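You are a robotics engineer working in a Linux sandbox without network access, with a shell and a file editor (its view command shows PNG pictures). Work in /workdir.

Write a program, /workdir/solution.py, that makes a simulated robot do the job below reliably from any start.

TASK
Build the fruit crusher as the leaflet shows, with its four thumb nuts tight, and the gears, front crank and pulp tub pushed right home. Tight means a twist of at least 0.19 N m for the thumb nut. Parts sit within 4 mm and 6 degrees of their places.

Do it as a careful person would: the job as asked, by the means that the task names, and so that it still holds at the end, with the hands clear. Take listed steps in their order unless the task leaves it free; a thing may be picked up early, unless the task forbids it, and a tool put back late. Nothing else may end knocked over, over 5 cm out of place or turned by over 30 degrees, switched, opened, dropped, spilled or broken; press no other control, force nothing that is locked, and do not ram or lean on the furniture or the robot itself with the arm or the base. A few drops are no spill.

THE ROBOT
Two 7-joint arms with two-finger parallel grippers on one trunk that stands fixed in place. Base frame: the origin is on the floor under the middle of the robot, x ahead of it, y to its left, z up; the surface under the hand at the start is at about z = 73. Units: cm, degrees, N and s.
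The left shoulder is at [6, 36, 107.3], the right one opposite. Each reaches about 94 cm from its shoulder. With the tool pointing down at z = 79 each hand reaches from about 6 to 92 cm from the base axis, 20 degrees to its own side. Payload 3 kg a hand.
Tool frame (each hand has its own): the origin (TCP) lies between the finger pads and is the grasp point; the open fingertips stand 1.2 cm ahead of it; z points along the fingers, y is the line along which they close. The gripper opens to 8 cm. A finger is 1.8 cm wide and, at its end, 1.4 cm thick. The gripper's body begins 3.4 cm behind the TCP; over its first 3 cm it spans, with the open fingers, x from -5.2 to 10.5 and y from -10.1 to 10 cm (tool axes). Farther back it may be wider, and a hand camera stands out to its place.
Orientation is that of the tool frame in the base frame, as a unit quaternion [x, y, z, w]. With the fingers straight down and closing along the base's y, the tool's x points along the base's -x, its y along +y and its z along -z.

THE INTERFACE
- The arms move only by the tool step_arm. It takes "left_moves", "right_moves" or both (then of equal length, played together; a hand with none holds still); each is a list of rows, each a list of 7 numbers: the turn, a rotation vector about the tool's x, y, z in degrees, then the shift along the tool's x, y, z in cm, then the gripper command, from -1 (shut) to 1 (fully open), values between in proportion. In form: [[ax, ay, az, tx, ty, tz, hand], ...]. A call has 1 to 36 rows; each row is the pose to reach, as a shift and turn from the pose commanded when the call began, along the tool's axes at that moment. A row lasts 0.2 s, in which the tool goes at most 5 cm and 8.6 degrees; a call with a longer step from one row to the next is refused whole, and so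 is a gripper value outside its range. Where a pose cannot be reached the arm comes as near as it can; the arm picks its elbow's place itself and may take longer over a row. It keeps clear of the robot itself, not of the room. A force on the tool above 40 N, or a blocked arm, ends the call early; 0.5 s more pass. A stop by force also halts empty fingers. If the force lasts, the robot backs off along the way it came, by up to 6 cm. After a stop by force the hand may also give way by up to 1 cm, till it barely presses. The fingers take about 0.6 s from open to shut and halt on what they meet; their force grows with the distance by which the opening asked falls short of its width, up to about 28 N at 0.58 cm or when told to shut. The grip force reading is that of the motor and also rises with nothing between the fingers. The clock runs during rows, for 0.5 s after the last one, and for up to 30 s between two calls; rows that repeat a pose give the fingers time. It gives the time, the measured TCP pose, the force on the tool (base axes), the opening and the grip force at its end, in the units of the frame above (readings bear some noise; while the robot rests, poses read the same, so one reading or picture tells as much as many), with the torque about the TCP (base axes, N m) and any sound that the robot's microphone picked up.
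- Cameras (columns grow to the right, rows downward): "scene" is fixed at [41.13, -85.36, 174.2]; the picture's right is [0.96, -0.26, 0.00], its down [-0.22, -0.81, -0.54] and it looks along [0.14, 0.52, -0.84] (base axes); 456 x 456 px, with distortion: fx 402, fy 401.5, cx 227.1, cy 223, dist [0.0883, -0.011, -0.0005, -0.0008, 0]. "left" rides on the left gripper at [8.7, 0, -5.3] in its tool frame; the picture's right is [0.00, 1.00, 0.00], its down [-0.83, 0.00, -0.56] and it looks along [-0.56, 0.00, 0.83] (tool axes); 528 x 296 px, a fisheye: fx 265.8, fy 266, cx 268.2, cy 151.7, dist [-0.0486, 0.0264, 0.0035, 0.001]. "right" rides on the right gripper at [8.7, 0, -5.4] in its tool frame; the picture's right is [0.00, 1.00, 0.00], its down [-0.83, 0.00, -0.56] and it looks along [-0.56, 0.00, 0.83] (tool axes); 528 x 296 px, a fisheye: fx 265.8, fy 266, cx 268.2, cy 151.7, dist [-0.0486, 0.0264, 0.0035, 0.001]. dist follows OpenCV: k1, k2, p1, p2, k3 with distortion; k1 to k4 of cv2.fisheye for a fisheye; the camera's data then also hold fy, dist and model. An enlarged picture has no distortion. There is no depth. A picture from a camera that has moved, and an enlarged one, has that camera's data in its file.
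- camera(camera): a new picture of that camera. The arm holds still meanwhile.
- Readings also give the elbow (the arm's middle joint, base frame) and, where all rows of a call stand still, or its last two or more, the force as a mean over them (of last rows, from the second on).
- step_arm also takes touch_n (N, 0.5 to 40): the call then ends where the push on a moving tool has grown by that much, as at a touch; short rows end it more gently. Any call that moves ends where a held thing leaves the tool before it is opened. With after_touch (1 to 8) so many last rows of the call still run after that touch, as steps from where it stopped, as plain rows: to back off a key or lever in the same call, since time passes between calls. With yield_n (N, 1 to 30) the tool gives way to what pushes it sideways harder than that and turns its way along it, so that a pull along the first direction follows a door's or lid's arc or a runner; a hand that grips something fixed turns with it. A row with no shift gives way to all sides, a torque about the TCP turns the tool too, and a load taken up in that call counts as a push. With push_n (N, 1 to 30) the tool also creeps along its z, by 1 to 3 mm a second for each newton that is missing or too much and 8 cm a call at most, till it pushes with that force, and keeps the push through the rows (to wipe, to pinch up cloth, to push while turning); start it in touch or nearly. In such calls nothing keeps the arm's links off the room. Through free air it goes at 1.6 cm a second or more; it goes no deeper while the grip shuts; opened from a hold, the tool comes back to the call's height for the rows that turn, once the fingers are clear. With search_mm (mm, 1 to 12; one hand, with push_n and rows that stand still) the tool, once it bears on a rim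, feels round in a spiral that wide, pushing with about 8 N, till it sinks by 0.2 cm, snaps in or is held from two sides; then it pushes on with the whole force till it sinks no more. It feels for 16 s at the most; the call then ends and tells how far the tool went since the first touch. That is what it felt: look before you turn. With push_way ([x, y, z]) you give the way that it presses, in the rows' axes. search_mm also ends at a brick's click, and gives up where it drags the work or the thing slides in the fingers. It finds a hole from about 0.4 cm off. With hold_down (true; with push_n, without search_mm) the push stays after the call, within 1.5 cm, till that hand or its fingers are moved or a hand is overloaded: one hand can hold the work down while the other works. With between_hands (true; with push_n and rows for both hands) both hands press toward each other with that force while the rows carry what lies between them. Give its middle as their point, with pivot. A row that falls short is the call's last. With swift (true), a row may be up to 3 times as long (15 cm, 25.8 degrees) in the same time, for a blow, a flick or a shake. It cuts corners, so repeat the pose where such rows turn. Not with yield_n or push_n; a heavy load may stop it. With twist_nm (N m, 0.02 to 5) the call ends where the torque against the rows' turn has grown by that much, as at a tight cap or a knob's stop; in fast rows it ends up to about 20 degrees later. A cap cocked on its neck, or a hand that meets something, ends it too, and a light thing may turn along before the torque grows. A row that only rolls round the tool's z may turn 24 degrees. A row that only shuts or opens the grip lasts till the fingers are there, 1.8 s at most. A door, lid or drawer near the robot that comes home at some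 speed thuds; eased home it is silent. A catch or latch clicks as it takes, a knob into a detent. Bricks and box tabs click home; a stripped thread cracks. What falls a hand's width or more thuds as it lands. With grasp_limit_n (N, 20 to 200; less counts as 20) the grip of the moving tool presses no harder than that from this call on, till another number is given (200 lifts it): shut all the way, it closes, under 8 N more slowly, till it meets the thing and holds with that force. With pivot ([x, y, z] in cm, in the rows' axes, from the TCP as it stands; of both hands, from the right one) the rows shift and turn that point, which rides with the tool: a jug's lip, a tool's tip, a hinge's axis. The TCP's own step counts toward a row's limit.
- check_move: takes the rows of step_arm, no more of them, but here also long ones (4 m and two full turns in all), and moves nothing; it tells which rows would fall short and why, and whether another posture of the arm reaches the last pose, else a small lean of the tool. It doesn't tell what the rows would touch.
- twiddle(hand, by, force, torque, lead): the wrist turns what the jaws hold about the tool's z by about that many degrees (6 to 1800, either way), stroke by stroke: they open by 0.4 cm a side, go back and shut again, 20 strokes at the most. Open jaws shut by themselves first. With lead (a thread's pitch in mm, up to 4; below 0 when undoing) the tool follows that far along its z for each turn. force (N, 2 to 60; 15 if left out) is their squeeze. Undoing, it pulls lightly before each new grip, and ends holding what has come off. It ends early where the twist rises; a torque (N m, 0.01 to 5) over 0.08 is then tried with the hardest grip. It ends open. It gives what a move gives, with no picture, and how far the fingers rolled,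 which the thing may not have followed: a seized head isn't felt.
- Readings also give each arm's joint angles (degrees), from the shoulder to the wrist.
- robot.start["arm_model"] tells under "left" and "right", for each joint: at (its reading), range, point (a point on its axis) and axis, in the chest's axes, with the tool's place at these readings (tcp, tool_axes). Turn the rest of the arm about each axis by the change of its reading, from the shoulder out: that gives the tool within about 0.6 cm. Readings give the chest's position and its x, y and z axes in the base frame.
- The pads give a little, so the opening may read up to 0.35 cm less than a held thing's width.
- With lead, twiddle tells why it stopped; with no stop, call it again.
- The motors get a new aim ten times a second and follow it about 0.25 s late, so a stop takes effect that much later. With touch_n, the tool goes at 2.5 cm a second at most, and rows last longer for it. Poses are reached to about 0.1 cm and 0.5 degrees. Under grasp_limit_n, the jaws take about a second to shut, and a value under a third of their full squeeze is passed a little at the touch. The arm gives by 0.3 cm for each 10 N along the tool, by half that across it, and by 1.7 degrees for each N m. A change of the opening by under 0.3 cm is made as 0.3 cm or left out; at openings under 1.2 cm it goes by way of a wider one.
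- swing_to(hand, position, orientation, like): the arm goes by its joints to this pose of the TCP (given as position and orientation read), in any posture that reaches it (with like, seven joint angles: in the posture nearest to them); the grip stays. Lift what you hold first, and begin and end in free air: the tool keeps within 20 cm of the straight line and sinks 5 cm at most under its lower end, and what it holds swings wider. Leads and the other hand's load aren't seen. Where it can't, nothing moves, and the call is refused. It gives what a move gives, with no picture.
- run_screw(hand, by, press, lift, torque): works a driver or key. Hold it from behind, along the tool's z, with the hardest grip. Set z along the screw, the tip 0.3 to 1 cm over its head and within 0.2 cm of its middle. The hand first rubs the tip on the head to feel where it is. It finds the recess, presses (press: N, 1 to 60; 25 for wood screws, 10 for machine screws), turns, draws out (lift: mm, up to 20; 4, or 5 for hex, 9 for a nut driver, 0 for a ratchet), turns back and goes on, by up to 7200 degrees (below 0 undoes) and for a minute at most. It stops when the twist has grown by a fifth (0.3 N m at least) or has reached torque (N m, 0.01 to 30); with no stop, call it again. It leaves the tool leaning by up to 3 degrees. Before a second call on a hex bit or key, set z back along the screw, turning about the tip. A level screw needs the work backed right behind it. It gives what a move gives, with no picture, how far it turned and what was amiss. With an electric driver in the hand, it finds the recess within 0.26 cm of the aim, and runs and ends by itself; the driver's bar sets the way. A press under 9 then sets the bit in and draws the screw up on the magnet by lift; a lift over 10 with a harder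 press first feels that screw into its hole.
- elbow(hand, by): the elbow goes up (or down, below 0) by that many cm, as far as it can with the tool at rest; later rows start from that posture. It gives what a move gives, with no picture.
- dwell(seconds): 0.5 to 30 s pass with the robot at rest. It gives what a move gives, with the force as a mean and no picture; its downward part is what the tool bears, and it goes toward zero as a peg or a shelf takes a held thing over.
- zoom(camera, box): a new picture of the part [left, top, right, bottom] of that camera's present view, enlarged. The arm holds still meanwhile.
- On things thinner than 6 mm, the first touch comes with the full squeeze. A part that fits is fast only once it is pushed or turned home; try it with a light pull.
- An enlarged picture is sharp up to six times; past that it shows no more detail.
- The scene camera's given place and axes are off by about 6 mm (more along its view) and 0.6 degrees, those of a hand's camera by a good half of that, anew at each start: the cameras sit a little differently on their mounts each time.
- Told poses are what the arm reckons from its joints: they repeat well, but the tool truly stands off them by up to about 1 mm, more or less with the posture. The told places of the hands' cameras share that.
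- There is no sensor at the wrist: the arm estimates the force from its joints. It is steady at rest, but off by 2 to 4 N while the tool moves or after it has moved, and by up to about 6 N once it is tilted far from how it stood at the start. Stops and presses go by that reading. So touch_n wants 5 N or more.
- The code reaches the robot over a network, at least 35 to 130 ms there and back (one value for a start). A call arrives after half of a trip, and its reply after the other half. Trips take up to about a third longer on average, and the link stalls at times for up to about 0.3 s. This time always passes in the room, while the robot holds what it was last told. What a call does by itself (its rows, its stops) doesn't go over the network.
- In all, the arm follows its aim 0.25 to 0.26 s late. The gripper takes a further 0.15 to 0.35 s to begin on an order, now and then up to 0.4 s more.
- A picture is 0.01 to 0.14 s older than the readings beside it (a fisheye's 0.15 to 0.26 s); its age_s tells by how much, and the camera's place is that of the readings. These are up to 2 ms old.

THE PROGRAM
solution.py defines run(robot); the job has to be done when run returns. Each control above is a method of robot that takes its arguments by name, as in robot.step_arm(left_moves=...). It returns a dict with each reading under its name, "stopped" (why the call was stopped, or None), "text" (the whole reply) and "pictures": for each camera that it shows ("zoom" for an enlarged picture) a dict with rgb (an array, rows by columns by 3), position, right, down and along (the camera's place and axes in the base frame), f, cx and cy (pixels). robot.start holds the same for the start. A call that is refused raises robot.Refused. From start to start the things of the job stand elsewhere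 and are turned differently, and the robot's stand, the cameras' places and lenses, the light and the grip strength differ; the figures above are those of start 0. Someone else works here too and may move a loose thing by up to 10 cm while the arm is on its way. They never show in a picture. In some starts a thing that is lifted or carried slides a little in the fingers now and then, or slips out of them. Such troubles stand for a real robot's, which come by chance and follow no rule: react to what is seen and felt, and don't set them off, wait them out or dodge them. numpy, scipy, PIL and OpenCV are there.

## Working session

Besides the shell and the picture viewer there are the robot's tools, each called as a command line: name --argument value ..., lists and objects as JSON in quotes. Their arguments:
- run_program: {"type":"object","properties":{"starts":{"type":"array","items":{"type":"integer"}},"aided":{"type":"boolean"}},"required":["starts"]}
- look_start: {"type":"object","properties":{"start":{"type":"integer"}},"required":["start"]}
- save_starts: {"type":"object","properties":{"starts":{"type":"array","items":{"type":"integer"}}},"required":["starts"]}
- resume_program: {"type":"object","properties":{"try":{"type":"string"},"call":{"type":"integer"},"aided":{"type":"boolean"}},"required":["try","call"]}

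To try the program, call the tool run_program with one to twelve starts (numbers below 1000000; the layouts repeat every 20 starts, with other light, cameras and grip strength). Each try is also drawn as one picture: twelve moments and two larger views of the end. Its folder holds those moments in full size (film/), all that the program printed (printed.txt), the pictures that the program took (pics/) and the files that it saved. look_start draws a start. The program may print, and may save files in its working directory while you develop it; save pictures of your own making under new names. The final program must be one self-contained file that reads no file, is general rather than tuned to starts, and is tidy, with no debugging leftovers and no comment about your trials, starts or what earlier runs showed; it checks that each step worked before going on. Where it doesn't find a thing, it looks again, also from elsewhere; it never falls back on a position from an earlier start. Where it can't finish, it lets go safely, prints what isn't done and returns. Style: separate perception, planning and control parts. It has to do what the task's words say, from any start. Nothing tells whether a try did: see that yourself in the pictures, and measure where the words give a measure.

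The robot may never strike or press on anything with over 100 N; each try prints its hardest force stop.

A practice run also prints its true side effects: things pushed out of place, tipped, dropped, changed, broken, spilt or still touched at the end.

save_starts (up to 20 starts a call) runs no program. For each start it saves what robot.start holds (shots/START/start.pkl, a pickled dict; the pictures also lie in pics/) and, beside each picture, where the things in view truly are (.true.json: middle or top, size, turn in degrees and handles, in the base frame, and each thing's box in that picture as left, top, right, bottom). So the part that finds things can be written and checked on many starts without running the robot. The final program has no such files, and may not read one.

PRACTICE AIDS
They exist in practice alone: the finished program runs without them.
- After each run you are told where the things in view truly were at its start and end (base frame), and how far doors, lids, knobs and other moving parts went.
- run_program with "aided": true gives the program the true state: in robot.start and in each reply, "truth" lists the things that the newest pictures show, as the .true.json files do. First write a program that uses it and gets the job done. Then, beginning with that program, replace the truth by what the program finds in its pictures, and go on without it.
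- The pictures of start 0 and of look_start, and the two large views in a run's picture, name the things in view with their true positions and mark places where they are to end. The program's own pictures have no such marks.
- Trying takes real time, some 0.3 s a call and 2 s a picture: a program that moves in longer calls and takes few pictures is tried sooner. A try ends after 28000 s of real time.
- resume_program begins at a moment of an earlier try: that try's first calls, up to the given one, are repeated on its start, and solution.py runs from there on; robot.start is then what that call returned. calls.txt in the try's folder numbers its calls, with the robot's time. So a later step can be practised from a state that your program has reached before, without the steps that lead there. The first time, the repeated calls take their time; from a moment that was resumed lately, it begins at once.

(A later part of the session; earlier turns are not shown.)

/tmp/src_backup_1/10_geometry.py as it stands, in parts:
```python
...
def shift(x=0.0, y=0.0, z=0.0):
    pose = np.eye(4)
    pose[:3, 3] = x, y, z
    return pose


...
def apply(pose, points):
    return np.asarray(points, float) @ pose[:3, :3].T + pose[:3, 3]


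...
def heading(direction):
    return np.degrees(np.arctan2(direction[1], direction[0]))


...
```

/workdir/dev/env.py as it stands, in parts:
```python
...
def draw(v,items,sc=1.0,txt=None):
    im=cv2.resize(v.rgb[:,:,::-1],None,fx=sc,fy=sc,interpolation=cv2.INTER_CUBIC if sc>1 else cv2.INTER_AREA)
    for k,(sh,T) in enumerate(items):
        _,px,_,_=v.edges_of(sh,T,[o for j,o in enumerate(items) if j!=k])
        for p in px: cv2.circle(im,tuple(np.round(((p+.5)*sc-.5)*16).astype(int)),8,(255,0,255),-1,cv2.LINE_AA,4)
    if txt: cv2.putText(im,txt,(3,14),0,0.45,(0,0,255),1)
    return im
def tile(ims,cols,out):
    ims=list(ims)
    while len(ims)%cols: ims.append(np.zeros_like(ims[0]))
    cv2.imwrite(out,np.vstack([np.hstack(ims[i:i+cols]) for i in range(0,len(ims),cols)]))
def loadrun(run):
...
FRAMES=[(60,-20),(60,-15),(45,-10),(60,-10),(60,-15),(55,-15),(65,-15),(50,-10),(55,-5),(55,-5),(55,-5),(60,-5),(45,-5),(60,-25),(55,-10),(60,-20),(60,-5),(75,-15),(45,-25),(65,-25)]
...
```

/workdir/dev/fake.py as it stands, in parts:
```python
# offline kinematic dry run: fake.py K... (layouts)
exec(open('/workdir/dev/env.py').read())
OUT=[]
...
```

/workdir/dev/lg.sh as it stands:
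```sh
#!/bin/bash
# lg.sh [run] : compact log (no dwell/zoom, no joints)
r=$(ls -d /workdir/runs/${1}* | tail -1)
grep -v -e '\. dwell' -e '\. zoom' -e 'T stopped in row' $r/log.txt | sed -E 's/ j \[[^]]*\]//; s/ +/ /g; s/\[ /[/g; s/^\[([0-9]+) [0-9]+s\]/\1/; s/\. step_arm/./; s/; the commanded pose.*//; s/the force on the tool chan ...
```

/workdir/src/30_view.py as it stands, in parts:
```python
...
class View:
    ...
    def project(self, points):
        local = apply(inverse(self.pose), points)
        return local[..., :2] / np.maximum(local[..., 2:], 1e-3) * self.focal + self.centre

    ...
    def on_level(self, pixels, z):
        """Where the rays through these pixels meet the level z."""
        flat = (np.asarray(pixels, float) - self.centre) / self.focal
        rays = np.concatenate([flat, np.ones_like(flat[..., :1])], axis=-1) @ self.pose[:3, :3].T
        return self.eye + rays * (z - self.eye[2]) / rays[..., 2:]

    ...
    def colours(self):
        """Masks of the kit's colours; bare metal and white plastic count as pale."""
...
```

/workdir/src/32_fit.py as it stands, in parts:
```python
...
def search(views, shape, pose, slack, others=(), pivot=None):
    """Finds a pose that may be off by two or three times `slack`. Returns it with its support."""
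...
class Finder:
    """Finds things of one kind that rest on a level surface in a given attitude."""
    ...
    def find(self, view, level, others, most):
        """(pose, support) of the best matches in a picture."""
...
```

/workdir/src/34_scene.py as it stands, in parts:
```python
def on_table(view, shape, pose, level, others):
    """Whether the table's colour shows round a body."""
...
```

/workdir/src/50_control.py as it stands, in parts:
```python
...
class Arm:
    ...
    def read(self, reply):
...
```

resume_program --try "030_start145" --call 655 --aided true

```text
start 145: the program ran to its end; ended at 2005 s after 28 calls; force stops 1, the hardest at 40 N; side effects: none; picture: runs/031_start145/film.png
truly, at the start (base frame, cm): bearing block middle [56.1, 17.1, 74.3], turned -124.0 degrees; bearing block middle [46.8, 22.7, 74.3], turned 125.0 degrees; bearing block middle [40.3, -16.4, 74.3], turned 150.0 degrees; bearing block middle [43.2, 7.4, 74.3], turned 9.0 degrees; fluted roller middle [55.4, -51.7, 76.6], turned 13.0 degrees; gear middle [37.0, -51.0, 77.1], turned -6.0 degrees; keeper bar middle [34.3, -16.2, 73.5], turned -6.0 degrees; fluted roller middle [63.5, -49.9, 76.6], turned -167.0 degrees; gear middle [36.5, -56.4, 77.1], turned -6.0 degrees; keeper bar middle [50.4, -30.6, 73.5], turned -96.0 degrees; crank middle [41.1, -40.8, 74.1], turned 10.0 degrees; hopper middle [63.4, 33.3, 76.9], turned -79.0 degrees; pulp tub middle [61.3, 2.4, 75.5], turned -91.0 degrees; thumb nut middle [43.5, 15.8, 74.6], turned -78.0 degrees; thumb nut middle [39.7, 21.2, 74.6], turned 17.0 degrees; thumb nut middle [38.6, 15.3, 74.6], turned -92.0 degrees
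truly, at the end (base frame, cm): keeper bar middle [55.0, -9.4, 86.0], turned -90.0 degrees; crank middle [52.3, -27.2, 81.0], turned 174.0 degrees; hopper middle [55.0, -15.0, 91.4], turned -90.0 degrees; pulp tub middle [49.7, -15.1, 77.1], turned -88.0 degrees; thumb nut middle [46.5, -9.4, 88.1], turned -85.0 degrees; gear rest middle [36.7, -53.7, 74.3], turned -96.0 degrees; roller rest middle [59.1, -49.2, 74.9], turned -77.0 degrees
start [37.83, -15.0, 79.2] [-1.4, 0.8, 5.2] [-0.09, 0.04, -0.09]  [{'centre': [47.4, -14.9, 77.7], 'yaw': -89.0, 'tilt': 9, 'foot_top_z': [73.9, 81.4]}]
0 [37.83, -15.0, 79.2] [-4.1, 1.8, 5.4] [-0.09, 0.07, -0.06]  [{'centre': [47.4, -14.9, 77.7], 'yaw': -89.0, 'tilt': 9, 'foot_top_z': [73.9, 81.4]}]
1 [38.03, -15.07, 79.22] [-6.3, 0.6, 4.7] [-0.07, -0.02, -0.08]  [{'centre': [47.6, -14.9, 77.7], 'yaw': -89.0, 'tilt': 9, 'foot_top_z': [73.9, 81.4]}]
2 [38.28, -15.07, 79.25] [-4.9, 1.6, 4.5] [-0.22, -0.06, -0.16]  [{'centre': [47.8, -14.9, 77.7], 'yaw': -90.0, 'tilt': 9, 'foot_top_z': [74.0, 81.5]}]
3 [38.46, -15.07, 79.29] [-6.6, 0.5, 6.7] [-0.12, -0.12, -0.11]  [{'centre': [48.0, -15.0, 77.8], 'yaw': -90.0, 'tilt': 9, 'foot_top_z': [74.0, 81.5]}]
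4 [38.66, -15.09, 79.28] [-1.1, 2.0, -1.1] [-0.31, 0.11, -0.19] stopped in row 2 (left hand): the force on the tool passed its limit a [{'centre': [48.6, -15.1, 77.2], 'yaw': -88.0, 'tilt': 2, 'foot_top_z': [74.5, 80.0]}]
5 [38.8, -15.12, 79.26] [-0.9, 0.8, -0.2] [-0.22, 0.19, -0.13]  [{'centre': [48.6, -15.1, 77.1], 'yaw': -88.0, 'tilt': 0, 'foot_top_z': [74.6, 79.6]}]
6 [39.0, -15.13, 79.28] [-0.9, 1.2, -1.2] [-0.28, 0.07, -0.14]  [{'centre': [48.6, -15.1, 77.1], 'yaw': -88.0, 'tilt': 0, 'foot_top_z': [74.6, 79.6]}]
7 [39.24, -15.07, 79.3] [-0.6, 0.8, 0.4] [-0.24, 0.17, -0.06]  [{'centre': [48.8, -15.1, 77.1], 'yaw': -88.0, 'tilt': 0, 'foot_top_z': [74.6, 79.6]}]
8 [39.39, -15.06, 79.28] [-0.9, 1.4, -1.2] [-0.33, 0.12, -0.1]  [{'centre': [49.0, -15.1, 77.1], 'yaw': -88.0, 'tilt': 0, 'foot_top_z': [74.6, 79.6]}]
9 [39.62, -15.13, 79.31] [-2.6, 1.0, -0.6] [-0.28, -0.03, -0.08]  [{'centre': [49.2, -15.1, 77.1], 'yaw': -88.0, 'tilt': 0, 'foot_top_z': [74.6, 79.6]}]
10 [39.77, -15.1, 79.3] [0.0, 1.0, -1.0] [-0.3, 0.21, -0.09]  [{'centre': [49.4, -15.1, 77.1], 'yaw': -88.0, 'tilt': 0, 'foot_top_z': [74.6, 79.6]}]
11 [40.08, -15.07, 79.29] [-1.1, 0.1, 0.2] [-0.27, 0.09, -0.03]  [{'centre': [49.7, -15.1, 77.1], 'yaw': -88.0, 'tilt': 0, 'foot_top_z': [74.6, 79.6]}]
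```

```bash
cd /workdir; F='^[0-9]+ \. [lr] |T head pan|T stops'; for s in 145 146; do echo "== $s"; dev/lg.sh 030_start$s 260 | grep -v -E "$F" | grep -B3 -A9 'SETBACK.*block' | head -60; done
```

```text
== 145
108 . elbow r 0 {'by': 30} p [19.94 -75.83 111.67] F [0.7 0.6 1.1] w 3.28 g 0.0 
108 T right hand out of reach, approached as far as the arm can: row 1
112 locate block [0. 0. 0. 0. 0. 0.] 0.0
112 SETBACK front left bearing block the block is not where it was
116 likenesses block [([55.7, 16.8, 75.9], 0.6), ([55.6, 16.8, 75.9], 0.55), ([36.9, 8.4, 75.8], 0.53), ([36.8, 8.4, 74.4], 0.51), ([36.8, 8.4, 74.3], 0.5)]
125 likenesses block [([56.3, 17.1, 75.8], 0.46), ([56.0, 17.0, 76.3], 0.4), ([56.2, 17.2, 75.9], 0.39), ([56.2, 16.9, 75.9], 0.25)]
125 make out block [([56.2, 17.1, 74.3], [0.0, 0.01, 1.0], 0.84), ([56.2, 17.1, 74.3], [-0.0, -0.01, 1.0], 0.84), ([56.2, 17.1, 74.3], [-0.01, -0.0, -1.0], 0.66), ([56.2, 17.1, 74.3], [0.0, -0.0, -1.0], 0.58), ([55.9, 17.2, 75.0], [-1.0, 0.01, -0.01], 0.24), (
125 action Move right block [56.19 17.06 74.34] 3.491 direct
131 locate block [-0.05 0. -0.08 -0.01 -0.19 -0.02] 0.884
137 load block [-0.01 -0. -0.01 -0.2 -0.32 -0.1 ] 0.937
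140 load block [-0.01 -0. -0.02 -0.3 -0.36 0.02] 0.932
140 frame [-0.03 -0.01 -0.02 -0.14 -0.06 0.04] 0.804
140 line up [-0.05 -0.06 -1.63 0.07 -0.44 0.01]
--
150 ===== 3 rear right bearing block
150 action Move left block [56.22 17.08 74.25] 3.885 direct
156 locate block [0.4 0.01 -0.04 -0.28 0.04 0.17] -0.0
156 SETBACK rear right bearing block the block is not where it was
161 likenesses block [([36.9, 8.5, 74.4], 0.64), ([37.4, 8.8, 75.8], 0.58), ([36.9, 8.5, 74.3], 0.52), ([37.4, 8.8, 75.9], 0.48), ([36.8, 8.4, 74.3], 0.47)]
170 likenesses block [([36.8, 8.4, 74.3], 0.85), ([36.8, 8.4, 74.3], 0.68), ([36.9, 8.4, 75.9], 0.45), ([36.8, 8.4, 74.2], 0.45), ([36.9, 8.0, 74.6], 0.39)]
170 make out block [([36.8, 8.4, 74.4], [-0.0, -0.0, 1.0], 0.76), ([36.8, 8.4, 74.4], [0.0, 0.0, 1.0], 0.76), ([36.8, 8.4, 74.4], [-0.0, -0.0, 1.0], 0.76), ([36.8, 8.4, 74.4], [0.0, 0.0, 1.0], 0.76), ([36.8, 8.4, 74.2], [-0.01, -0.01, -1.0], 0.66), ([36.8, 8.4
170 action Move right block [36.81 8.43 74.36] 0.532 direct
176 locate block [-0.08 0.05 -0.08 0. -0.04 -0.05] 0.957
182 load block [0.04 0.01 0.13 0.2 -0.3 -0.12] 0.923
185 . elbow r 0 {'by': 30} p [57.53 -20.52 90.1 ] F [-1.3 0.8 0.5] w 2.48 g 39.9 
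185 T right hand out of reach, approached as far as the arm can: row 1
187 load block [0.03 0. 0.13 0.13 -0.19 -0.46] 0.884
== 146
128 ===== 3 rear right bearing block
128 action Move right block [54.14 6.51 74.3 ] 0.765 direct
131 locate block [0.11 0.07 0.01 0.32 0.1 -0.54] 0.938
135 SETBACK rear right bearing block the part slipped out of the fingers
140 likenesses block [([56.6, -0.1, 75.8], 0.65), ([55.1, 6.8, 74.3], 0.59), ([55.0, 6.8, 74.4], 0.59), ([56.5, -0.1, 75.8], 0.56), ([54.7, 6.6, 75.9], 0.56)]
145 . elbow r 0 {'by': 30} p [56.89 -4.39 92.39] F [0.7 0.5 0.3] w 7.96 g 0.2 
145 T right hand out of reach, approached as far as the arm can: row 1
150 likenesses block [([55.1, 6.8, 74.3], 0.88), ([55.1, 6.8, 74.3], 0.66), ([55.1, 6.5, 75.8], 0.63), ([57.0, -0.2, 76.2], 0.45), ([57.0, -0.1, 75.9], 0.45)]
150 make out block [([57.0, -0.1, 74.3], [0.0, -0.0, 1.0], 0.92), ([57.0, -0.1, 74.3], [-0.0, 0.0, 1.0], 0.91), ([55.1, 6.8, 74.3], [-0.01, -0.0, 1.0], 0.9), ([55.1, 6.8, 74.3], [-0.01, -0.0, 1.0], 0.9), ([55.1, 6.8, 74.3], [0.01, 0.0, 1.0], 0.9), ([55.1, 6.8,
150 action Move right block [56.97 -0.1 74.34] 3.452 direct
153 locate block [-0.05 0.01 -0.01 -0.08 0.06 0.04] 0.939
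159 load block [-0.01 -0.01 0.01 0.13 0.26 -0.14] 0.918
165 load block [-0.02 -0.01 0.03 -0.04 0.3 -0.55] 0.933
--
180 . elbow l 0 {'by': 30} p [56.91 -0.25 82.61] F [0. 0.3 -1.1] w 3.67 g 0.0 
180 T left hand out of reach, approached as far as the arm can: row 1
182 locate block [0.23 -0.4 -0.04 -0.12 0.26 1.02] 0.012
182 SETBACK front right bearing block the block is not where it was
187 likenesses block [([54.8, 6.6, 74.4], 0.55), ([54.8, 6.7, 74.3], 0.54), ([54.7, 6.9, 76.2], 0.5), ([54.8, 6.7, 74.3], 0.48), ([54.6, 6.7, 75.9], 0.47)]
196 likenesses block [([55.0, 6.7, 74.3], 0.89), ([55.0, 6.7, 74.3], 0.84), ([55.0, 6.7, 74.3], 0.54), ([55.0, 6.8, 75.9], 0.47), ([54.9, 6.4, 74.6], 0.45)]
196 make out block [([55.0, 6.7, 74.2], [-0.0, -0.0, 1.0], 0.87), ([55.0, 6.7, 74.2], [-0.0, -0.0, 1.0], 0.87), ([55.0, 6.7, 74.2], [0.0, 0.0, 1.0], 0.87), ([55.0, 6.7, 74.2], [0.0, 0.0, 1.0], 0.87), ([55.0, 6.7, 74.2], [-0.0, 0.0, -1.0], 0.74), ([55.0, 6.7, 7
196 action Move right block [54.97 6.71 74.21] 0.736 direct
202 locate block [0.12 0.13 0.07 0.34 -0.02 -0.09] 0.939
208 load block [-0. -0.03 -0.08 0.34 -0.02 -0.12] 0.933
211 load block [0. -0.02 -0.09 0.39 -0.01 -0.24] 0.903
211 frame [0.09 -0. -0.1 0.12 -0.17 0.04] 0.805
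211 line up [0.1 0. -1.58 0.03 -0.19 -0.32]
```

```bash
cd /workdir && for s in 143 150 155; do echo "== $s"; dev/lg.sh 030_start$s 250 | grep -v 'T stops' | grep -B14 -A8 'SETBACK.*nut' | grep -E 'twiddle|T |slide|inspect|SETB' | sed -E "s/\{'by.*\} p/p/" | cut -c1-230; done; echo; dev/lg.sh 030_start154 200 | head -22
```

```text
== 143
374 T fingers rolled: 1010.0 | strokes: 7
375 . twiddle r 0 p [68.47 -15.68 90.53] F [-1.1 0.9 -1.2] w 3.85 g 0.1 
375 T fingers rolled: 900.0 | strokes: 6
376 . twiddle r 0 p [68.44 -15.65 90.39] F [-2.1 2.4 -0.8] w 3.81 g 0.0 
376 T fingers rolled: 599.0 | strokes: 6
377 . twiddle r 0 p [68.48 -15.66 90.38] F [-1.6 -0.1 -0.3] w 4.11 g 0.0 the twist at the wrist rose to the torque asked for
377 T fingers rolled: 250.0 | strokes: 6 | stopped: the twist at the wrist rose to the torque asked for
378 . twiddle r 0 p [68.48 -15.63 90.33] F [-2.3 -0.2 -1. ] w 3.85 g 0.1 
378 T fingers rolled: 801.0 | strokes: 7
379 . twiddle r 0 p [68.47 -15.64 90.34] F [-1.8 1.6 -1.6] w 4.03 g 0.2 the twist at the wrist rose to the torque asked for
379 T fingers rolled: 220.0 | strokes: 4 | stopped: the twist at the wrist rose to the torque asked for
382 inspect nut [8.53 -5.59 15. -0.29 -0.12 0. ] 0.819
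382 SETBACK rear right thumb nut the nut is not tight on its bar
386 . twiddle r 0 p [68.44 -15.66 89.71] F [-0.1 0.3 -1.2] w 4.07 g 0.1 the twist at the wrist rose to the torque asked for
386 T fingers rolled: 502.0 | strokes: 7 | stopped: the twist at the wrist rose to the torque asked for
387 . twiddle r 0 p [68.59 -15.54 89.64] F [-0.9 0.8 0.5] w 4.05 g 0.1 the twist at the wrist rose to the torque asked for
387 T fingers rolled: 214.0 | strokes: 5 | stopped: the twist at the wrist rose to the torque asked for
== 150
407 slide [0. -0.05 -0.01 0.22 -0.08 0.03] 
408 slide [-0.01 -0. 1.08 0.22 -0.08 0.03] stopped in row 13 (right hand): TOUCH
409 . twiddle r 0 p [46.57 -10.56 91.06] F [0.8 -0.8 -0.9] w 4.14 g 0.1 
409 T fingers rolled: 1150.0 | strokes: 7
410 . twiddle r 0 p [46.56 -10.57 90.84] F [0.9 -2.1 0.4] w 3.82 g 0.1 
410 T fingers rolled: 720.0 | strokes: 5
411 . twiddle r 0 p [47.02 -10.44 91.01] F [0.3 -2. -1. ] w 0.0 g 16.4 the grip shut on nothing
411 T fingers rolled: 540.0 | strokes: 4 | stopped: the grip shut on nothing
414 inspect nut [-8.51 -5.56 15.03 -0.02 0. 0. ] 0.892
414 SETBACK front right thumb nut the nut is not tight on its bar
418 . twiddle r 0 p [46.5 -10.6 89.82] F [0.6 0.2 -1.8] w 4.16 g 0.0 the twist at the wrist rose to the torque asked for
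418 T fingers rolled: 48.0 | strokes: 2 | stopped: the twist at the wrist rose to the torque asked for
419 . twiddle r 0 p [46.49 -10.6 89.81] F [1.7 -1.5 -2.9] w 3.86 g 0.0 the twist at the wrist rose to the torque asked for
419 T fingers rolled: 1.0 | strokes: 2 | stopped: the twist at the wrist rose to the torque asked for
== 155
349 T fingers rolled: 970.0 | strokes: 6
350 . twiddle r 0 p [51.49 -14.42 89.81] F [2.9 -1.2 -0.4] w 3.86 g 0.0 
350 T fingers rolled: 900.0 | strokes: 6
351 . twiddle r 0 p [51.45 -14.39 89.73] F [2. -0.9 0.1] w 3.92 g 0.1 the twist at the wrist rose to the torque asked for
351 T fingers rolled: 336.0 | strokes: 4 | stopped: the twist at the wrist rose to the torque asked for
352 . twiddle r 0 p [51.4 -14.22 89.64] F [1.2 -0.4 -1.1] w 4.06 g 0.2 
352 T fingers rolled: 800.0 | strokes: 5
353 . twiddle r 0 p [51.38 -14.33 89.7 ] F [1.8 -3.2 -0.1] w 3.86 g 0.0 
353 T fingers rolled: 536.0 | strokes: 7
354 . twiddle r 0 p [51.49 -14.35 89.74] F [2.1 -1. -0.3] w 3.86 g 0.0 the twist at the wrist rose to the torque asked for
354 T fingers rolled: 364.0 | strokes: 7 | stopped: the twist at the wrist rose to the torque asked for
357 inspect nut [-8.5 5.66 14.94 0.5 0.35 0.05] 0.724
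357 SETBACK front left thumb nut the nut is not tight on its bar
361 . twiddle r 0 p [51.47 -14.27 89.69] F [0.2 -1.8 0.5] w 4.09 g 0.0 the twist at the wrist rose to the torque asked for
361 T fingers rolled: 141.0 | strokes: 3 | stopped: the twist at the wrist rose to the torque asked for
362 . twiddle r 0 p [51.49 -14.46 89.76] F [0.2 -0.6 2.1] w 3.92 g 0.1 the twist at the wrist rose to the torque asked for
362 T fingers rolled: 239.0 | strokes: 4 | stopped: the twist at the wrist rose to the torque asked for

0 ===== 0 finding the parts
1 . l 15 [-0. -0. -60. 29.33 46.29 -2.89 1. ] p [19.96 75.98 111.65] F [0.2 0.7 -1.1] w 8.01 g 0.1 
2 . elbow l 0 {'by': 30} p [19.99 75.99 111.64] F [-0.7 0. -0.3] w 8.01 g 0.1 
2 T left hand out of reach, approached as far as the arm can: row 1
3 . r 5 [0.02 20. -0.11 2.14 3.53 -9.22 1. ] p [51.94 -15.18 113.55] F [0. -0.6 0.1] w 8.01 g 0.0 
6 . r 5 [0.08 9.96 0.14 -9.13 6.5 -1.67 1. ] p [61.1 -8.61 111.93] F [0.3 -0.9 0.9] w 8.01 g 0.0 
8 sightings frame []
9 . r 9 [0.11 -0.02 0.03 18.9 -19.43 10.79 1. ] p [39.32 -28.06 112.14] F [1.5 -0.4 0. ] w 8.01 g 0.0 
11 sightings frame []
12 . r 13 [-0.45 -10.02 -0.08 -10.11 42.84 -7.88 1. ] p [51.96 14.76 113.72] F [1.2 -1.6 -0.2] w 8.01 g 0.0 
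15 . r 8 [0.08 9.85 0.14 -5.35 -25.54 -0.23 1. ] p [57.05 -10.77 112.05] F [1. -0.4 -0.4] w 8.01 g 0.2 
17 sightings frame []
18 . r 7 [0.14 0.45 -0.08 15.66 -11.34 8.88 1. ] p [39. -22.01 112.1 ] F [0.5 0.6 0.6] w 8.01 g 0.1 
20 sightings frame []
21 . r 9 [-0.23 -10.27 -0.04 -10.42 -23.17 -7.69 1. ] p [51.89 -45.22 113.54] F [0.2 0. -1.8] w 8.01 g 0.1 
24 . r 10 [0.2 9.83 -0.3 -7.08 33.38 -0.97 1. ] p [58.94 -11.78 112.08] F [1.3 -0.2 -0.9] w 8.01 g 0.1 
26 sightings frame []
27 . r 9 [-0.03 -0.02 0.11 17.38 -20.2 10.1 1. ] p [38.88 -32.12 112.01] F [0.7 1. -1.4] w 8.01 g 0.0 
29 sightings frame []
29 SETBACK finding the parts the frame is nowhere to be seen
31 . r 8 [0.09 -10.02 0.13 -10.53 16.93 -7.84 1. ] p [51.92 -15.12 113.57] F [1.2 -1. 0.5] w 8.01 g 0.0 
34 . r 5 [-0.14 9.96 0.08 -9.02 6.33 -1.66 1. ] p [60.97 -8.84 112.06] F [2.1 -0.5 -0.4] w 8.01 g 0.1 
```

```bash
cd /workdir && echo == 148; dev/lg.sh 030_start148 210 | awk '/===== 15/{f=1} f' | grep -v 'T stops' | head -24;  echo == 146; dev/lg.sh 030_start146 230 | awk '/===== 15/{f=1} f' | grep -v 'T stops' | head -30
```

```text
== 148
480 ===== 15 crank
481 . r 7 [7.8 19.26 28.73 -2.21 1.63 -1.48 -0.55] p [50.83 -17.07 94.91] F [1.4 -1.2 -4.1] w 1.94 g 0.0 
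482 . elbow r 0 {'by': 30} p [50.84 -17.08 94.91] F [1.4 -1.2 -4. ] w 1.94 g 0.0 
482 T right hand out of reach, approached as far as the arm can: row 1
484 shaft [-0.05 0.05 -0.02 0.01 -7.82 -0.02] 0.924
484 action Move right crank [50.21 -23.15 74.13] 4.898 direct
485 . r 9 [-2.79 4.98 -49.21 7.64 1.89 12.16 -0.15] p [45.88 -21.78 82.04] F [0.1 0.8 -0.5] w 3.44 g 0.0 
487 locate crank [0.07 -0.12 -0.04 0.21 -0.41 -0.04] 0.733
488 . r 4 [0.87 0.11 -0.31 0.2 -0.16 3.52 -0.15] p [46.13 -21.93 78.56] F [1.5 0.1 0.9] w 3.44 g 0.0 
489 . r 11 [-0.05 0.2 0.2 -0.01 0.06 4.03 -0.15] {'touch_n': 10} p [46.12 -21.85 76.35] F [0.2 0.5 0.9] w 3.44 g 0.1 stopped in row 9 (right hand): TOUCH
489 SETBACK crank something is in the hand's way
491 . r 8 [0. 0. 0. 0.02 -0.02 -4. -0.15] {'touch_n': 25} p [46.11 -21.95 80.35] F [2. 0.4 -3. ] w 3.44 g 0.0 
492 . r 10 [1.8 -4.76 49.68 -2.96 -6.12 -14.49 -0.15] p [50.78 -17.04 94.83] F [1.3 -0.2 -1.4] w 3.44 g 0.0 
494 shaft [-0.07 0.1 -0.07 0.02 -7.69 -0.08] 0.916
494 action Move right crank [50.27 -23.28 74.11] 5.075 direct
495 . r 9 [-1.9 4.39 -49.77 7.67 1.61 12.18 -0.15] p [46.08 -21.89 82. ] F [1.2 1.4 -0.5] w 3.44 g 0.1 
497 locate crank [0.36 -0.89 -0.07 -0.1 -0.39 4.23] 0.061
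497 SETBACK crank the crank is not where it was
499 . r 8 [0. 0. 0. -0.01 -0.03 -4. -0.15] {'touch_n': 25} p [46.1 -21.92 86.05] F [1.3 0.4 -2.3] w 3.44 g 0.0 
500 . r 15 [-24.87 23.32 92.05 3.25 -5.34 -24.98 1. ] p [52.11 -23.36 111.08] F [1.7 0.8 -2. ] w 7.98 g 0.1 
502 likenesses crank [([36.7, -23.3, 74.0], 0.79), ([37.1, -23.3, 75.7], 0.57), ([37.1, -23.3, 75.7], 0.56)]
503 . r 8 [0.46 -6.17 -0.88 -1.47 0.91 22.03 1. ] p [42.42 -25.01 91.22] F [3.2 -0.6 0.6] w 7.98 g 0.0 
506 . r 11 [15.29 -17.12 -58.69 2.95 -4.17 1.91 1. ] p [40.26 -29.97 90.7 ] F [1.6 0.9 0. ] w 7.98 g 0.0 
509 . r 18 [-10.35 0.28 119.77 -7.03 3.81 -0.59 1. ] p [38.21 -22.29 90.66] F [1.2 -0.8 -1.7] w 7.98 g 0.0 
== 146
512 ===== 15 crank
513 . r 7 [7.79 18.83 29.23 -2.41 1.37 -1.51 -0.55] p [61.12 -26.78 94.94] F [-1.4 0.4 -0.5] w 1.94 g 0.0 
515 shaft [-0. 0.06 -0. 0.01 -7.84 -0.01] 0.885
515 action Move right crank [50.64 -33.68 74.1 ] 5.481 direct
516 . r 8 [-1.57 5.01 -39.2 12.46 10. 11.89 -0.15] p [46.71 -31.67 81.96] F [0.2 1.1 0.8] w 3.43 g 0.1 
518 locate crank [0.04 0.02 0.03 0.05 -0.11 0.07] 0.714
519 . r 4 [-0.21 -0.06 0.14 -0.1 -0.08 3.42 -0.15] p [46.86 -31.54 78.56] F [-0.2 -0.3 -0.7] w 3.43 g 0.1 
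520 . r 11 [0.38 -0.26 0.14 -0.01 0.04 4.01 -0.15] {'touch_n': 10} p [46.8 -31.48 74.53] F [-0.7 1.1 1.4] w 3.43 g 0.0 
521 . r 1 [0. 0. 0. 0. 0. 0. -1.] p [46.8 -31.47 74.54] F [-1.2 1.2 0.9] w 2.07 g 43.3 
522 . r 7 [0. 0. 0. -0.01 -0.01 -5. -1. ] p [46.76 -31.6 79.55] F [-0.7 0.4 -1.6] w 2.07 g 43.6 
524 load crank [-0. -0.01 0.04 0.44 -0.06 0.34] 0.631
525 . r 13 [7.23 0.64 8.48 -1.39 -16.02 -7. -1. ] p [62.35 -27.66 86.66] F [-0.8 1.4 0.9] w 0.0 g 31.3 stopped in row 13 (right hand): the held thing left the tool
525 SETBACK crank the part slipped out of the fingers
527 . r 8 [0. 0. 0. -0.01 -0.51 -3.97 -1. ] {'touch_n': 25} p [62.33 -27.68 90.66] F [-0.2 0.8 -2.1] w 0.0 g 30.7 
528 . r 14 [-28.06 29.81 81.93 2.4 -7.67 -19.4 1. ] p [67.47 -30.1 110.84] F [0.9 0.1 0.1] w 7.96 g 0.0 
530 likenesses crank [([67.9, -35.8, 74.1], 0.74), ([68.0, -35.8, 75.7], 0.64), ([61.1, -39.7, 74.1], 0.32), ([61.2, -40.6, 75.7], 0.27), ([72.6, -5.7, 74.1], 0.17)]
531 . r 7 [-16.23 3.98 25.91 -12.66 -2.62 15.89 1. ] p [70.71 -32.47 90.77] F [0.2 0.7 -0.2] w 7.96 g 0.1 
534 . r 15 [30.34 -22.83 -85.72 3.56 -4.34 2.45 1. ] p [64.91 -34.5 90.75] F [0.5 -0.6 0.6] w 7.96 g 0.0 
537 . r 18 [-30.75 12.14 116.38 -3.47 -1.56 -0.78 1. ] p [67.85 -31.93 91.22] F [-1.1 0.7 0.6] w 7.96 g 0.1 
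539 likenesses crank [([67.9, -35.8, 74.2], 0.74), ([68.1, -35.9, 75.6], 0.44), ([69.0, -33.7, 75.7], 0.32), ([75.1, -39.0, 74.1], 0.24), ([61.0, -39.6, 74.1], 0.23)]
539 make out crank [([67.9, -35.8, 74.2], [0.01, 0.01, 1.0], 0.76), ([67.9, -35.8, 74.2], [0.01, 0.01, 1.0], 0.76), ([62.3, -41.6, 75.3], [-0.01, -0.11, -0.99], 0.25), ([65.6, -25.9, 74.4], [-0.04, -0.02, 1.0], 0.21), ([65.6, -25.
540 . r 17 [19.9 -19.25 -114.17 8.85 -2.64 0.13 1. ] p [61.05 -26.87 94.81] F [0.9 -0.5 1.2] w 7.96 g 0.0 
542 shaft [0.09 0.17 -0.05 -0.03 -7.92 0.01] 0.879
542 SETBACK crank no crank can be brought to its place
544 . r 3 [-0.25 0.02 -0.09 -0.02 0.03 -0.04 1. ] p [61.08 -26.85 94.87] F [0.7 -1.4 0.2] w 7.96 g 0.1 
546 shaft [0.11 0.16 0.01 0.08 -7.92 -0.01] 0.876
546 SETBACK crank no crank can be brought to its place
548 . r 3 [0.2 0.15 -0.21 -0.01 0.05 0.03 1. ] p [60.99 -26.79 94.86] F [0.4 -1.7 0.6] w 7.96 g 0.2 
550 shaft [0.09 0.13 -0.01 0.08 -7.96 -0.03] 0.873
550 SETBACK crank no crank can be brought to its place
```

```bash
cd /workdir; python3 - <<'E'
import re,glob
for f in sorted(glob.glob('runs/030_*/log.txt')):
    out=[];g=None
    for l in open(f):
        if '=====' in l and 'nut' in l: out.append('|')
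        if '. twiddle' in l: z=float(re.search(r' p \[([^]]*)\]',l).group(1).split()[2])
        m=re.search(r'fingers rolled: ([\d.]+)',l)
        if m: out.append(f"{float(m.group(1)):.0f}{'T' if 'torque' in l else 'X' if 'stopped' in l else ''}@{z-89.78:.1f}")
        m=re.search(r' g ([\d.]+)',l)
        if m: g=max(g or 0,float(m.group(1)))
    print(f[9:17],g,' '.join(out))
E
cat > /tmp/t1.py <<'E'
exec(open('/workdir/dev/env.py').read())
V=loadrun('030_start154')[:12]; F=Finder('frame'); ims=[]
for v in V:
    if v.call in (8,17,26,36):
        r=F.find(v,73,[],3)
        print(v.call,len(v.segments),[(p[:2,3].round(1),round(heading(p[:3,0])),round(s,2),on_table(v,F.shape,p,73,[])) for p,s in r], search([v],F.shape,shift(55,-10,73),ON_TABLE)[1])
        ims.append(draw(v,[(F.shape,p) for p,s in r[:1]],0.7)); ims.append(cv2.resize(np.dstack([v.colours['table'],v.colours['green'],v.colours['warm']]).astype(np.uint8)*255,ims[-1].shape[:2]))
tile(ims,4,'/tmp/a.png')
E
python3 /tmp/t1.py
```

```text
start141 30.7 | 1000@1.0 900@0.7 415T@0.5 160T@0.6 | 980@0.4 900@0.1 293T@0.1 387T@0.3 | 990@0.5 930@0.3 263T@0.2 388T@0.2 | 980@1.0 890@0.7 415T@0.6 161T@0.6
start143 26.6 | 1140@0.6 900@0.4 125T@0.4 136T@0.5 | 960@0.4 900@-0.0 293T@-0.2 233T@-0.1 | 1010@1.1 900@0.8 599@0.6 250T@0.6 801@0.5 220T@0.6 502T@-0.1 214T@-0.1 | 1040@0.2 900@-0.2 255T@-0.2 485T@-0.2
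start145 40.8 | 1030@0.5 900@0.2 222T@0.1 1T@0.1 | 960@0.5 900@0.2 318T@0.2 94T@0.2 | 1020@0.4 900@0.0 252T@-0.1 1T@-0.1 | 970@0.3 900@0.0 299T@-0.0 402T@-0.0
start146 43.7 | 1000@0.3 890@-0.1 274T@-0.2 2T@-0.2 | 1160@0.4 900@0.2 125T@0.2 169T@0.3 | 1010@0.4 900@-0.1 270T@-0.2 267T@-0.2 | 980@1.0 900@0.8 326T@0.7 681T@0.6
start148 42.8 | 1110@0.3 900@-0.0 146T@-0.1 1T@-0.1 | 1140@0.5 900@0.2 117T@0.1 208T@0.1 | 1130@0.3 900@-0.1 131T@-0.2 450T@-0.2 | 960@0.6 900@0.2 300T@0.0 93T@0.1
start150 42.7 | 1050@0.4 900@0.1 255T@0.0 343T@0.0 | 990@0.4 900@0.1 274T@-0.0 135T@-0.0 | 1150@0.3 900@0.0 125T@0.0 820@0.1 260T@0.1 1T@0.1 | 1150@1.3 720@1.1 540X@1.2 48T@0.0 1T@0.0
start154 39.9 | 1150@0.8 900@0.4 436T@0.5 1T@0.5 | 960@0.4 900@0.0 299T@-0.0 128T@-0.1 | 980@0.4 900@0.2 299T@0.2 222T@0.2 | 970@0.3 900@0.1 336T@-0.0 138T@-0.0
start155 30.9 | 1010@0.5 900@0.1 267T@0.1 1T@0.1 | 970@0.4 900@0.0 336T@-0.0 800@-0.1 536@-0.1 364T@-0.0 141T@-0.1 239T@-0.0 | 1020@0.5 900@0.1 241T@0.0 291T@0.2 | 990@0.4 890@0.2 299T@0.0 1T@0.0
8 741 [(array([51.6, -9.9]), 180, np.float64(0.26), np.True_)] 0.6853519329607949
17 719 [(array([51.3, -9.9]), 0, np.float64(0.22), np.True_)] 0.6358003229455913
26 805 [(array([52.6, -9.9]), 0, np.float64(0.22), np.True_)] 0.6638183036105975
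36 762 [(array([55.4, -9.9]), 180, np.float64(0.68), np.True_), (array([51.7, -9.9]), 0, np.float64(0.25), np.True_)] 0.6804972491944165
```

View /tmp/a.png

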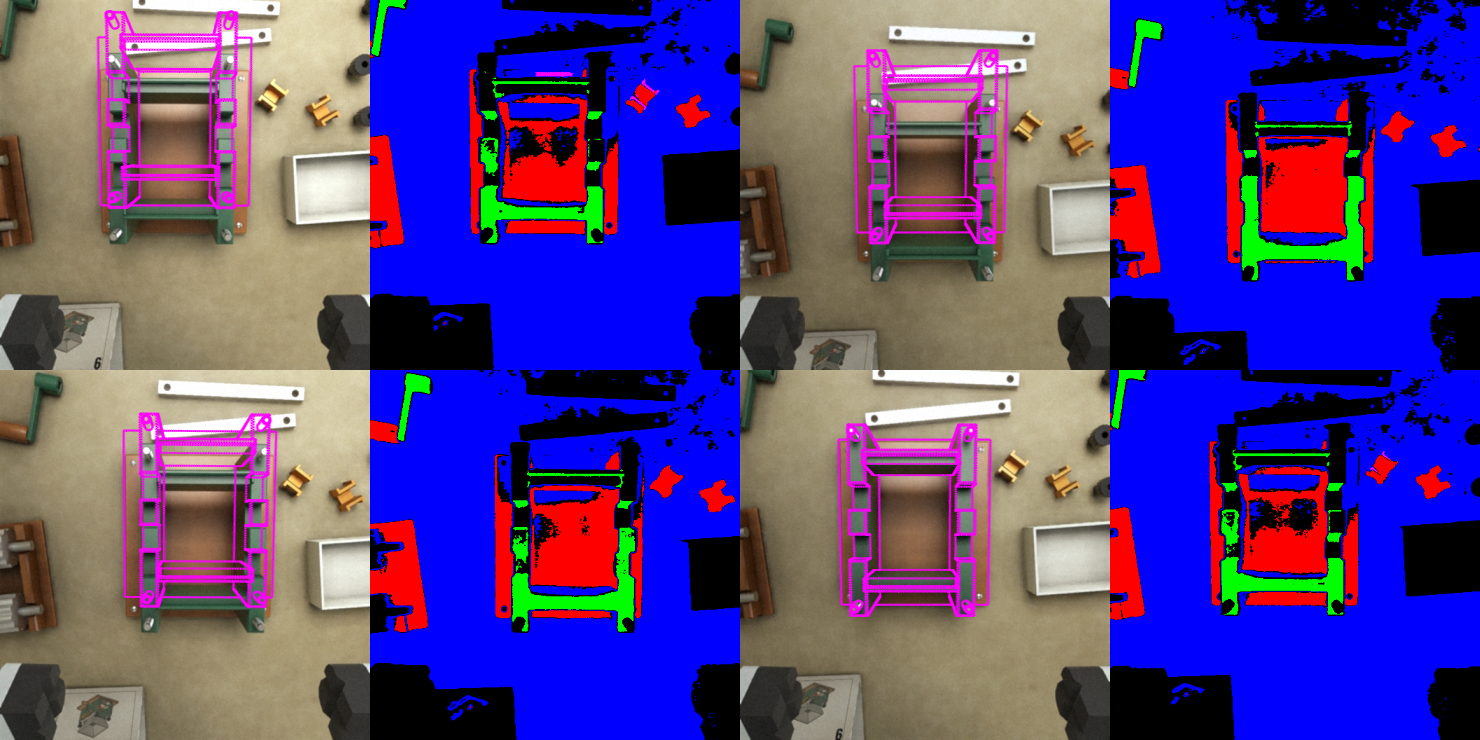

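```bash
cd /workdir && cat > /tmp/t1.py <<'E'
exec(open('/workdir/dev/env.py').read())
F=Finder('frame')
for run in sorted(glob.glob('/workdir/runs/0[23]*')):
    n=int(run.split('/')[-1][:3])
    if n not in (24,25,27,29,30): continue
    k=int(run.split('start')[-1]); fs=sorted(glob.glob(run+'/pics/*_zoom.png'),key=lambda f:int(f.split('/')[-1].split('_')[0]))[:2]
    w,v=map(load,fs); out=[]
    for u in (w,v):
        r,g,b=np.log(cv2.GaussianBlur(u.rgb,(0,0),1.0).astype(np.float32)+6).transpose(2,0,1); u.tint=g-r; u.base=np.median(u.tint)
    px=np.clip(np.rint(v.project(apply(shift(*FRAMES[k%20],73),F.spots))).astype(int),0,527); t=v.tint[px[:,1],px[:,0]]
    def big(m):
        _,_,s,c=cv2.connectedComponentsWithStats(m.astype(np.uint8)); i=1+s[1:,4].argmax(); return np.linalg.norm(w.on_level(c[i],81)[:2]-FRAMES[k%20]).round()
    print(k,f'base {w.base:.2f} {v.base:.2f} old {(t>.25).mean():.2f} rel', [round(float((t>v.base+d).mean()),2) for d in (.15,.2,.25)], 'patch off',big(w.tint>.25),big(w.tint>w.base+.2),end=' || ' if k%2==0 else '\n')
E
python3 /tmp/t1.py
```

```text
100 base -0.05 -0.07 old 0.27 rel [0.4, 0.37, 0.3] patch off 3.0 3.0 || 101 base -0.01 -0.03 old 0.30 rel [0.43, 0.43, 0.33] patch off 2.0 2.0
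102 base -0.01 -0.02 old 0.30 rel [0.5, 0.4, 0.3] patch off 5.0 2.0 || 103 base -0.04 -0.06 old 0.37 rel [0.47, 0.43, 0.4] patch off 3.0 2.0
104 base -0.01 -0.03 old 0.30 rel [0.4, 0.37, 0.33] patch off 3.0 3.0 || 105 base 0.01 -0.01 old 0.30 rel [0.4, 0.33, 0.3] patch off 2.0 2.0
106 base -0.06 -0.10 old 0.30 rel [0.4, 0.4, 0.37] patch off 3.0 2.0 || 107 base -0.06 -0.08 old 0.27 rel [0.43, 0.43, 0.37] patch off 5.0 1.0
108 base -0.01 -0.03 old 0.33 rel [0.5, 0.47, 0.37] patch off 2.0 2.0 || 109 base -0.06 -0.07 old 0.27 rel [0.4, 0.37, 0.3] patch off 3.0 3.0
110 base 0.00 -0.01 old 0.33 rel [0.63, 0.47, 0.33] patch off 2.0 2.0 || 111 base 0.02 0.01 old 0.43 rel [0.5, 0.47, 0.4] patch off 3.0 3.0
112 base -0.01 -0.02 old 0.50 rel [0.73, 0.67, 0.57] patch off 2.0 2.0 || 113 base 0.07 0.03 old 0.47 rel [0.57, 0.47, 0.4] patch off 1.0 1.0
114 base 0.01 -0.01 old 0.43 rel [0.6, 0.53, 0.43] patch off 1.0 1.0 || 115 base 0.00 -0.03 old 0.23 rel [0.53, 0.33, 0.3] patch off 3.0 2.0
116 base -0.01 -0.03 old 0.40 rel [0.53, 0.43, 0.43] patch off 3.0 3.0 || 117 base 0.00 -0.04 old 0.33 rel [0.47, 0.4, 0.37] patch off 2.0 2.0
118 base -0.04 -0.06 old 0.33 rel [0.47, 0.4, 0.33] patch off 4.0 2.0 || 119 base -0.03 -0.07 old 0.57 rel [0.77, 0.77, 0.73] patch off 3.0 2.0
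122 base -0.03 -0.05 old 0.33 rel [0.4, 0.4, 0.37] patch off 5.0 1.0 || 129 base -0.08 -0.09 old 0.27 rel [0.4, 0.33, 0.3] patch off 3.0 2.0
131 base -0.07 -0.09 old 0.40 rel [0.43, 0.4, 0.4] patch off 3.0 3.0
132 base -0.03 -0.05 old 0.33 rel [0.5, 0.4, 0.4] patch off 5.0 2.0 || 137 base -0.04 -0.08 old 0.30 rel [0.33, 0.33, 0.3] patch off 3.0 3.0
138 base -0.04 -0.06 old 0.37 rel [0.43, 0.37, 0.37] patch off 2.0 2.0 || 120 base -0.03 -0.06 old 0.27 rel [0.47, 0.4, 0.33] patch off 2.0 2.0 || 121 base -0.02 -0.04 old 0.43 rel [0.53, 0.47, 0.47] patch off 3.0 3.0
123 base -0.08 -0.11 old 0.20 rel [0.63, 0.43, 0.33] patch off 3.0 2.0
124 base -0.05 -0.08 old 0.20 rel [0.7, 0.63, 0.5] patch off 3.0 3.0 || 125 base -0.02 -0.04 old 0.30 rel [0.4, 0.33, 0.33] patch off 2.0 2.0
126 base 0.01 -0.02 old 0.37 rel [0.63, 0.53, 0.43] patch off 3.0 2.0 || 127 base 0.01 0.00 old 0.27 rel [0.33, 0.33, 0.27] patch off 2.0 1.0
128 base -0.03 -0.05 old 0.27 rel [0.53, 0.47, 0.43] patch off 3.0 2.0 || 130 base -0.03 -0.05 old 0.33 rel [0.57, 0.47, 0.43] patch off 2.0 2.0 || 133 base -0.07 -0.09 old 0.27 rel [0.43, 0.37, 0.33] patch off 3.0 2.0
134 base -0.03 -0.05 old 0.23 rel [0.63, 0.53, 0.4] patch off 2.0 1.0 || 135 base -0.08 -0.11 old 0.23 rel [0.5, 0.4, 0.33] patch off 3.0 2.0
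141 base -0.01 -0.03 old 0.37 rel [0.57, 0.53, 0.43] patch off 3.0 3.0
143 base -0.01 -0.03 old 0.30 rel [0.37, 0.37, 0.33] patch off 3.0 3.0
145 base -0.10 -0.12 old 0.23 rel [0.47, 0.4, 0.4] patch off 3.0 2.0
146 base -0.01 -0.04 old 0.40 rel [0.53, 0.5, 0.43] patch off 3.0 3.0 || 148 base 0.00 -0.01 old 0.33 rel [0.43, 0.4, 0.33] patch off 2.0 2.0 || 150 base 0.06 0.04 old 0.37 rel [0.47, 0.43, 0.3] patch off 2.0 2.0 || 154 base -0.05 -0.08 old 0.17 rel [0.4, 0.3, 0.23] patch off 5.0 3.0 || 155 base 0.00 -0.02 old 0.53 rel [0.67, 0.63, 0.6] patch off 3.0 3.0
```

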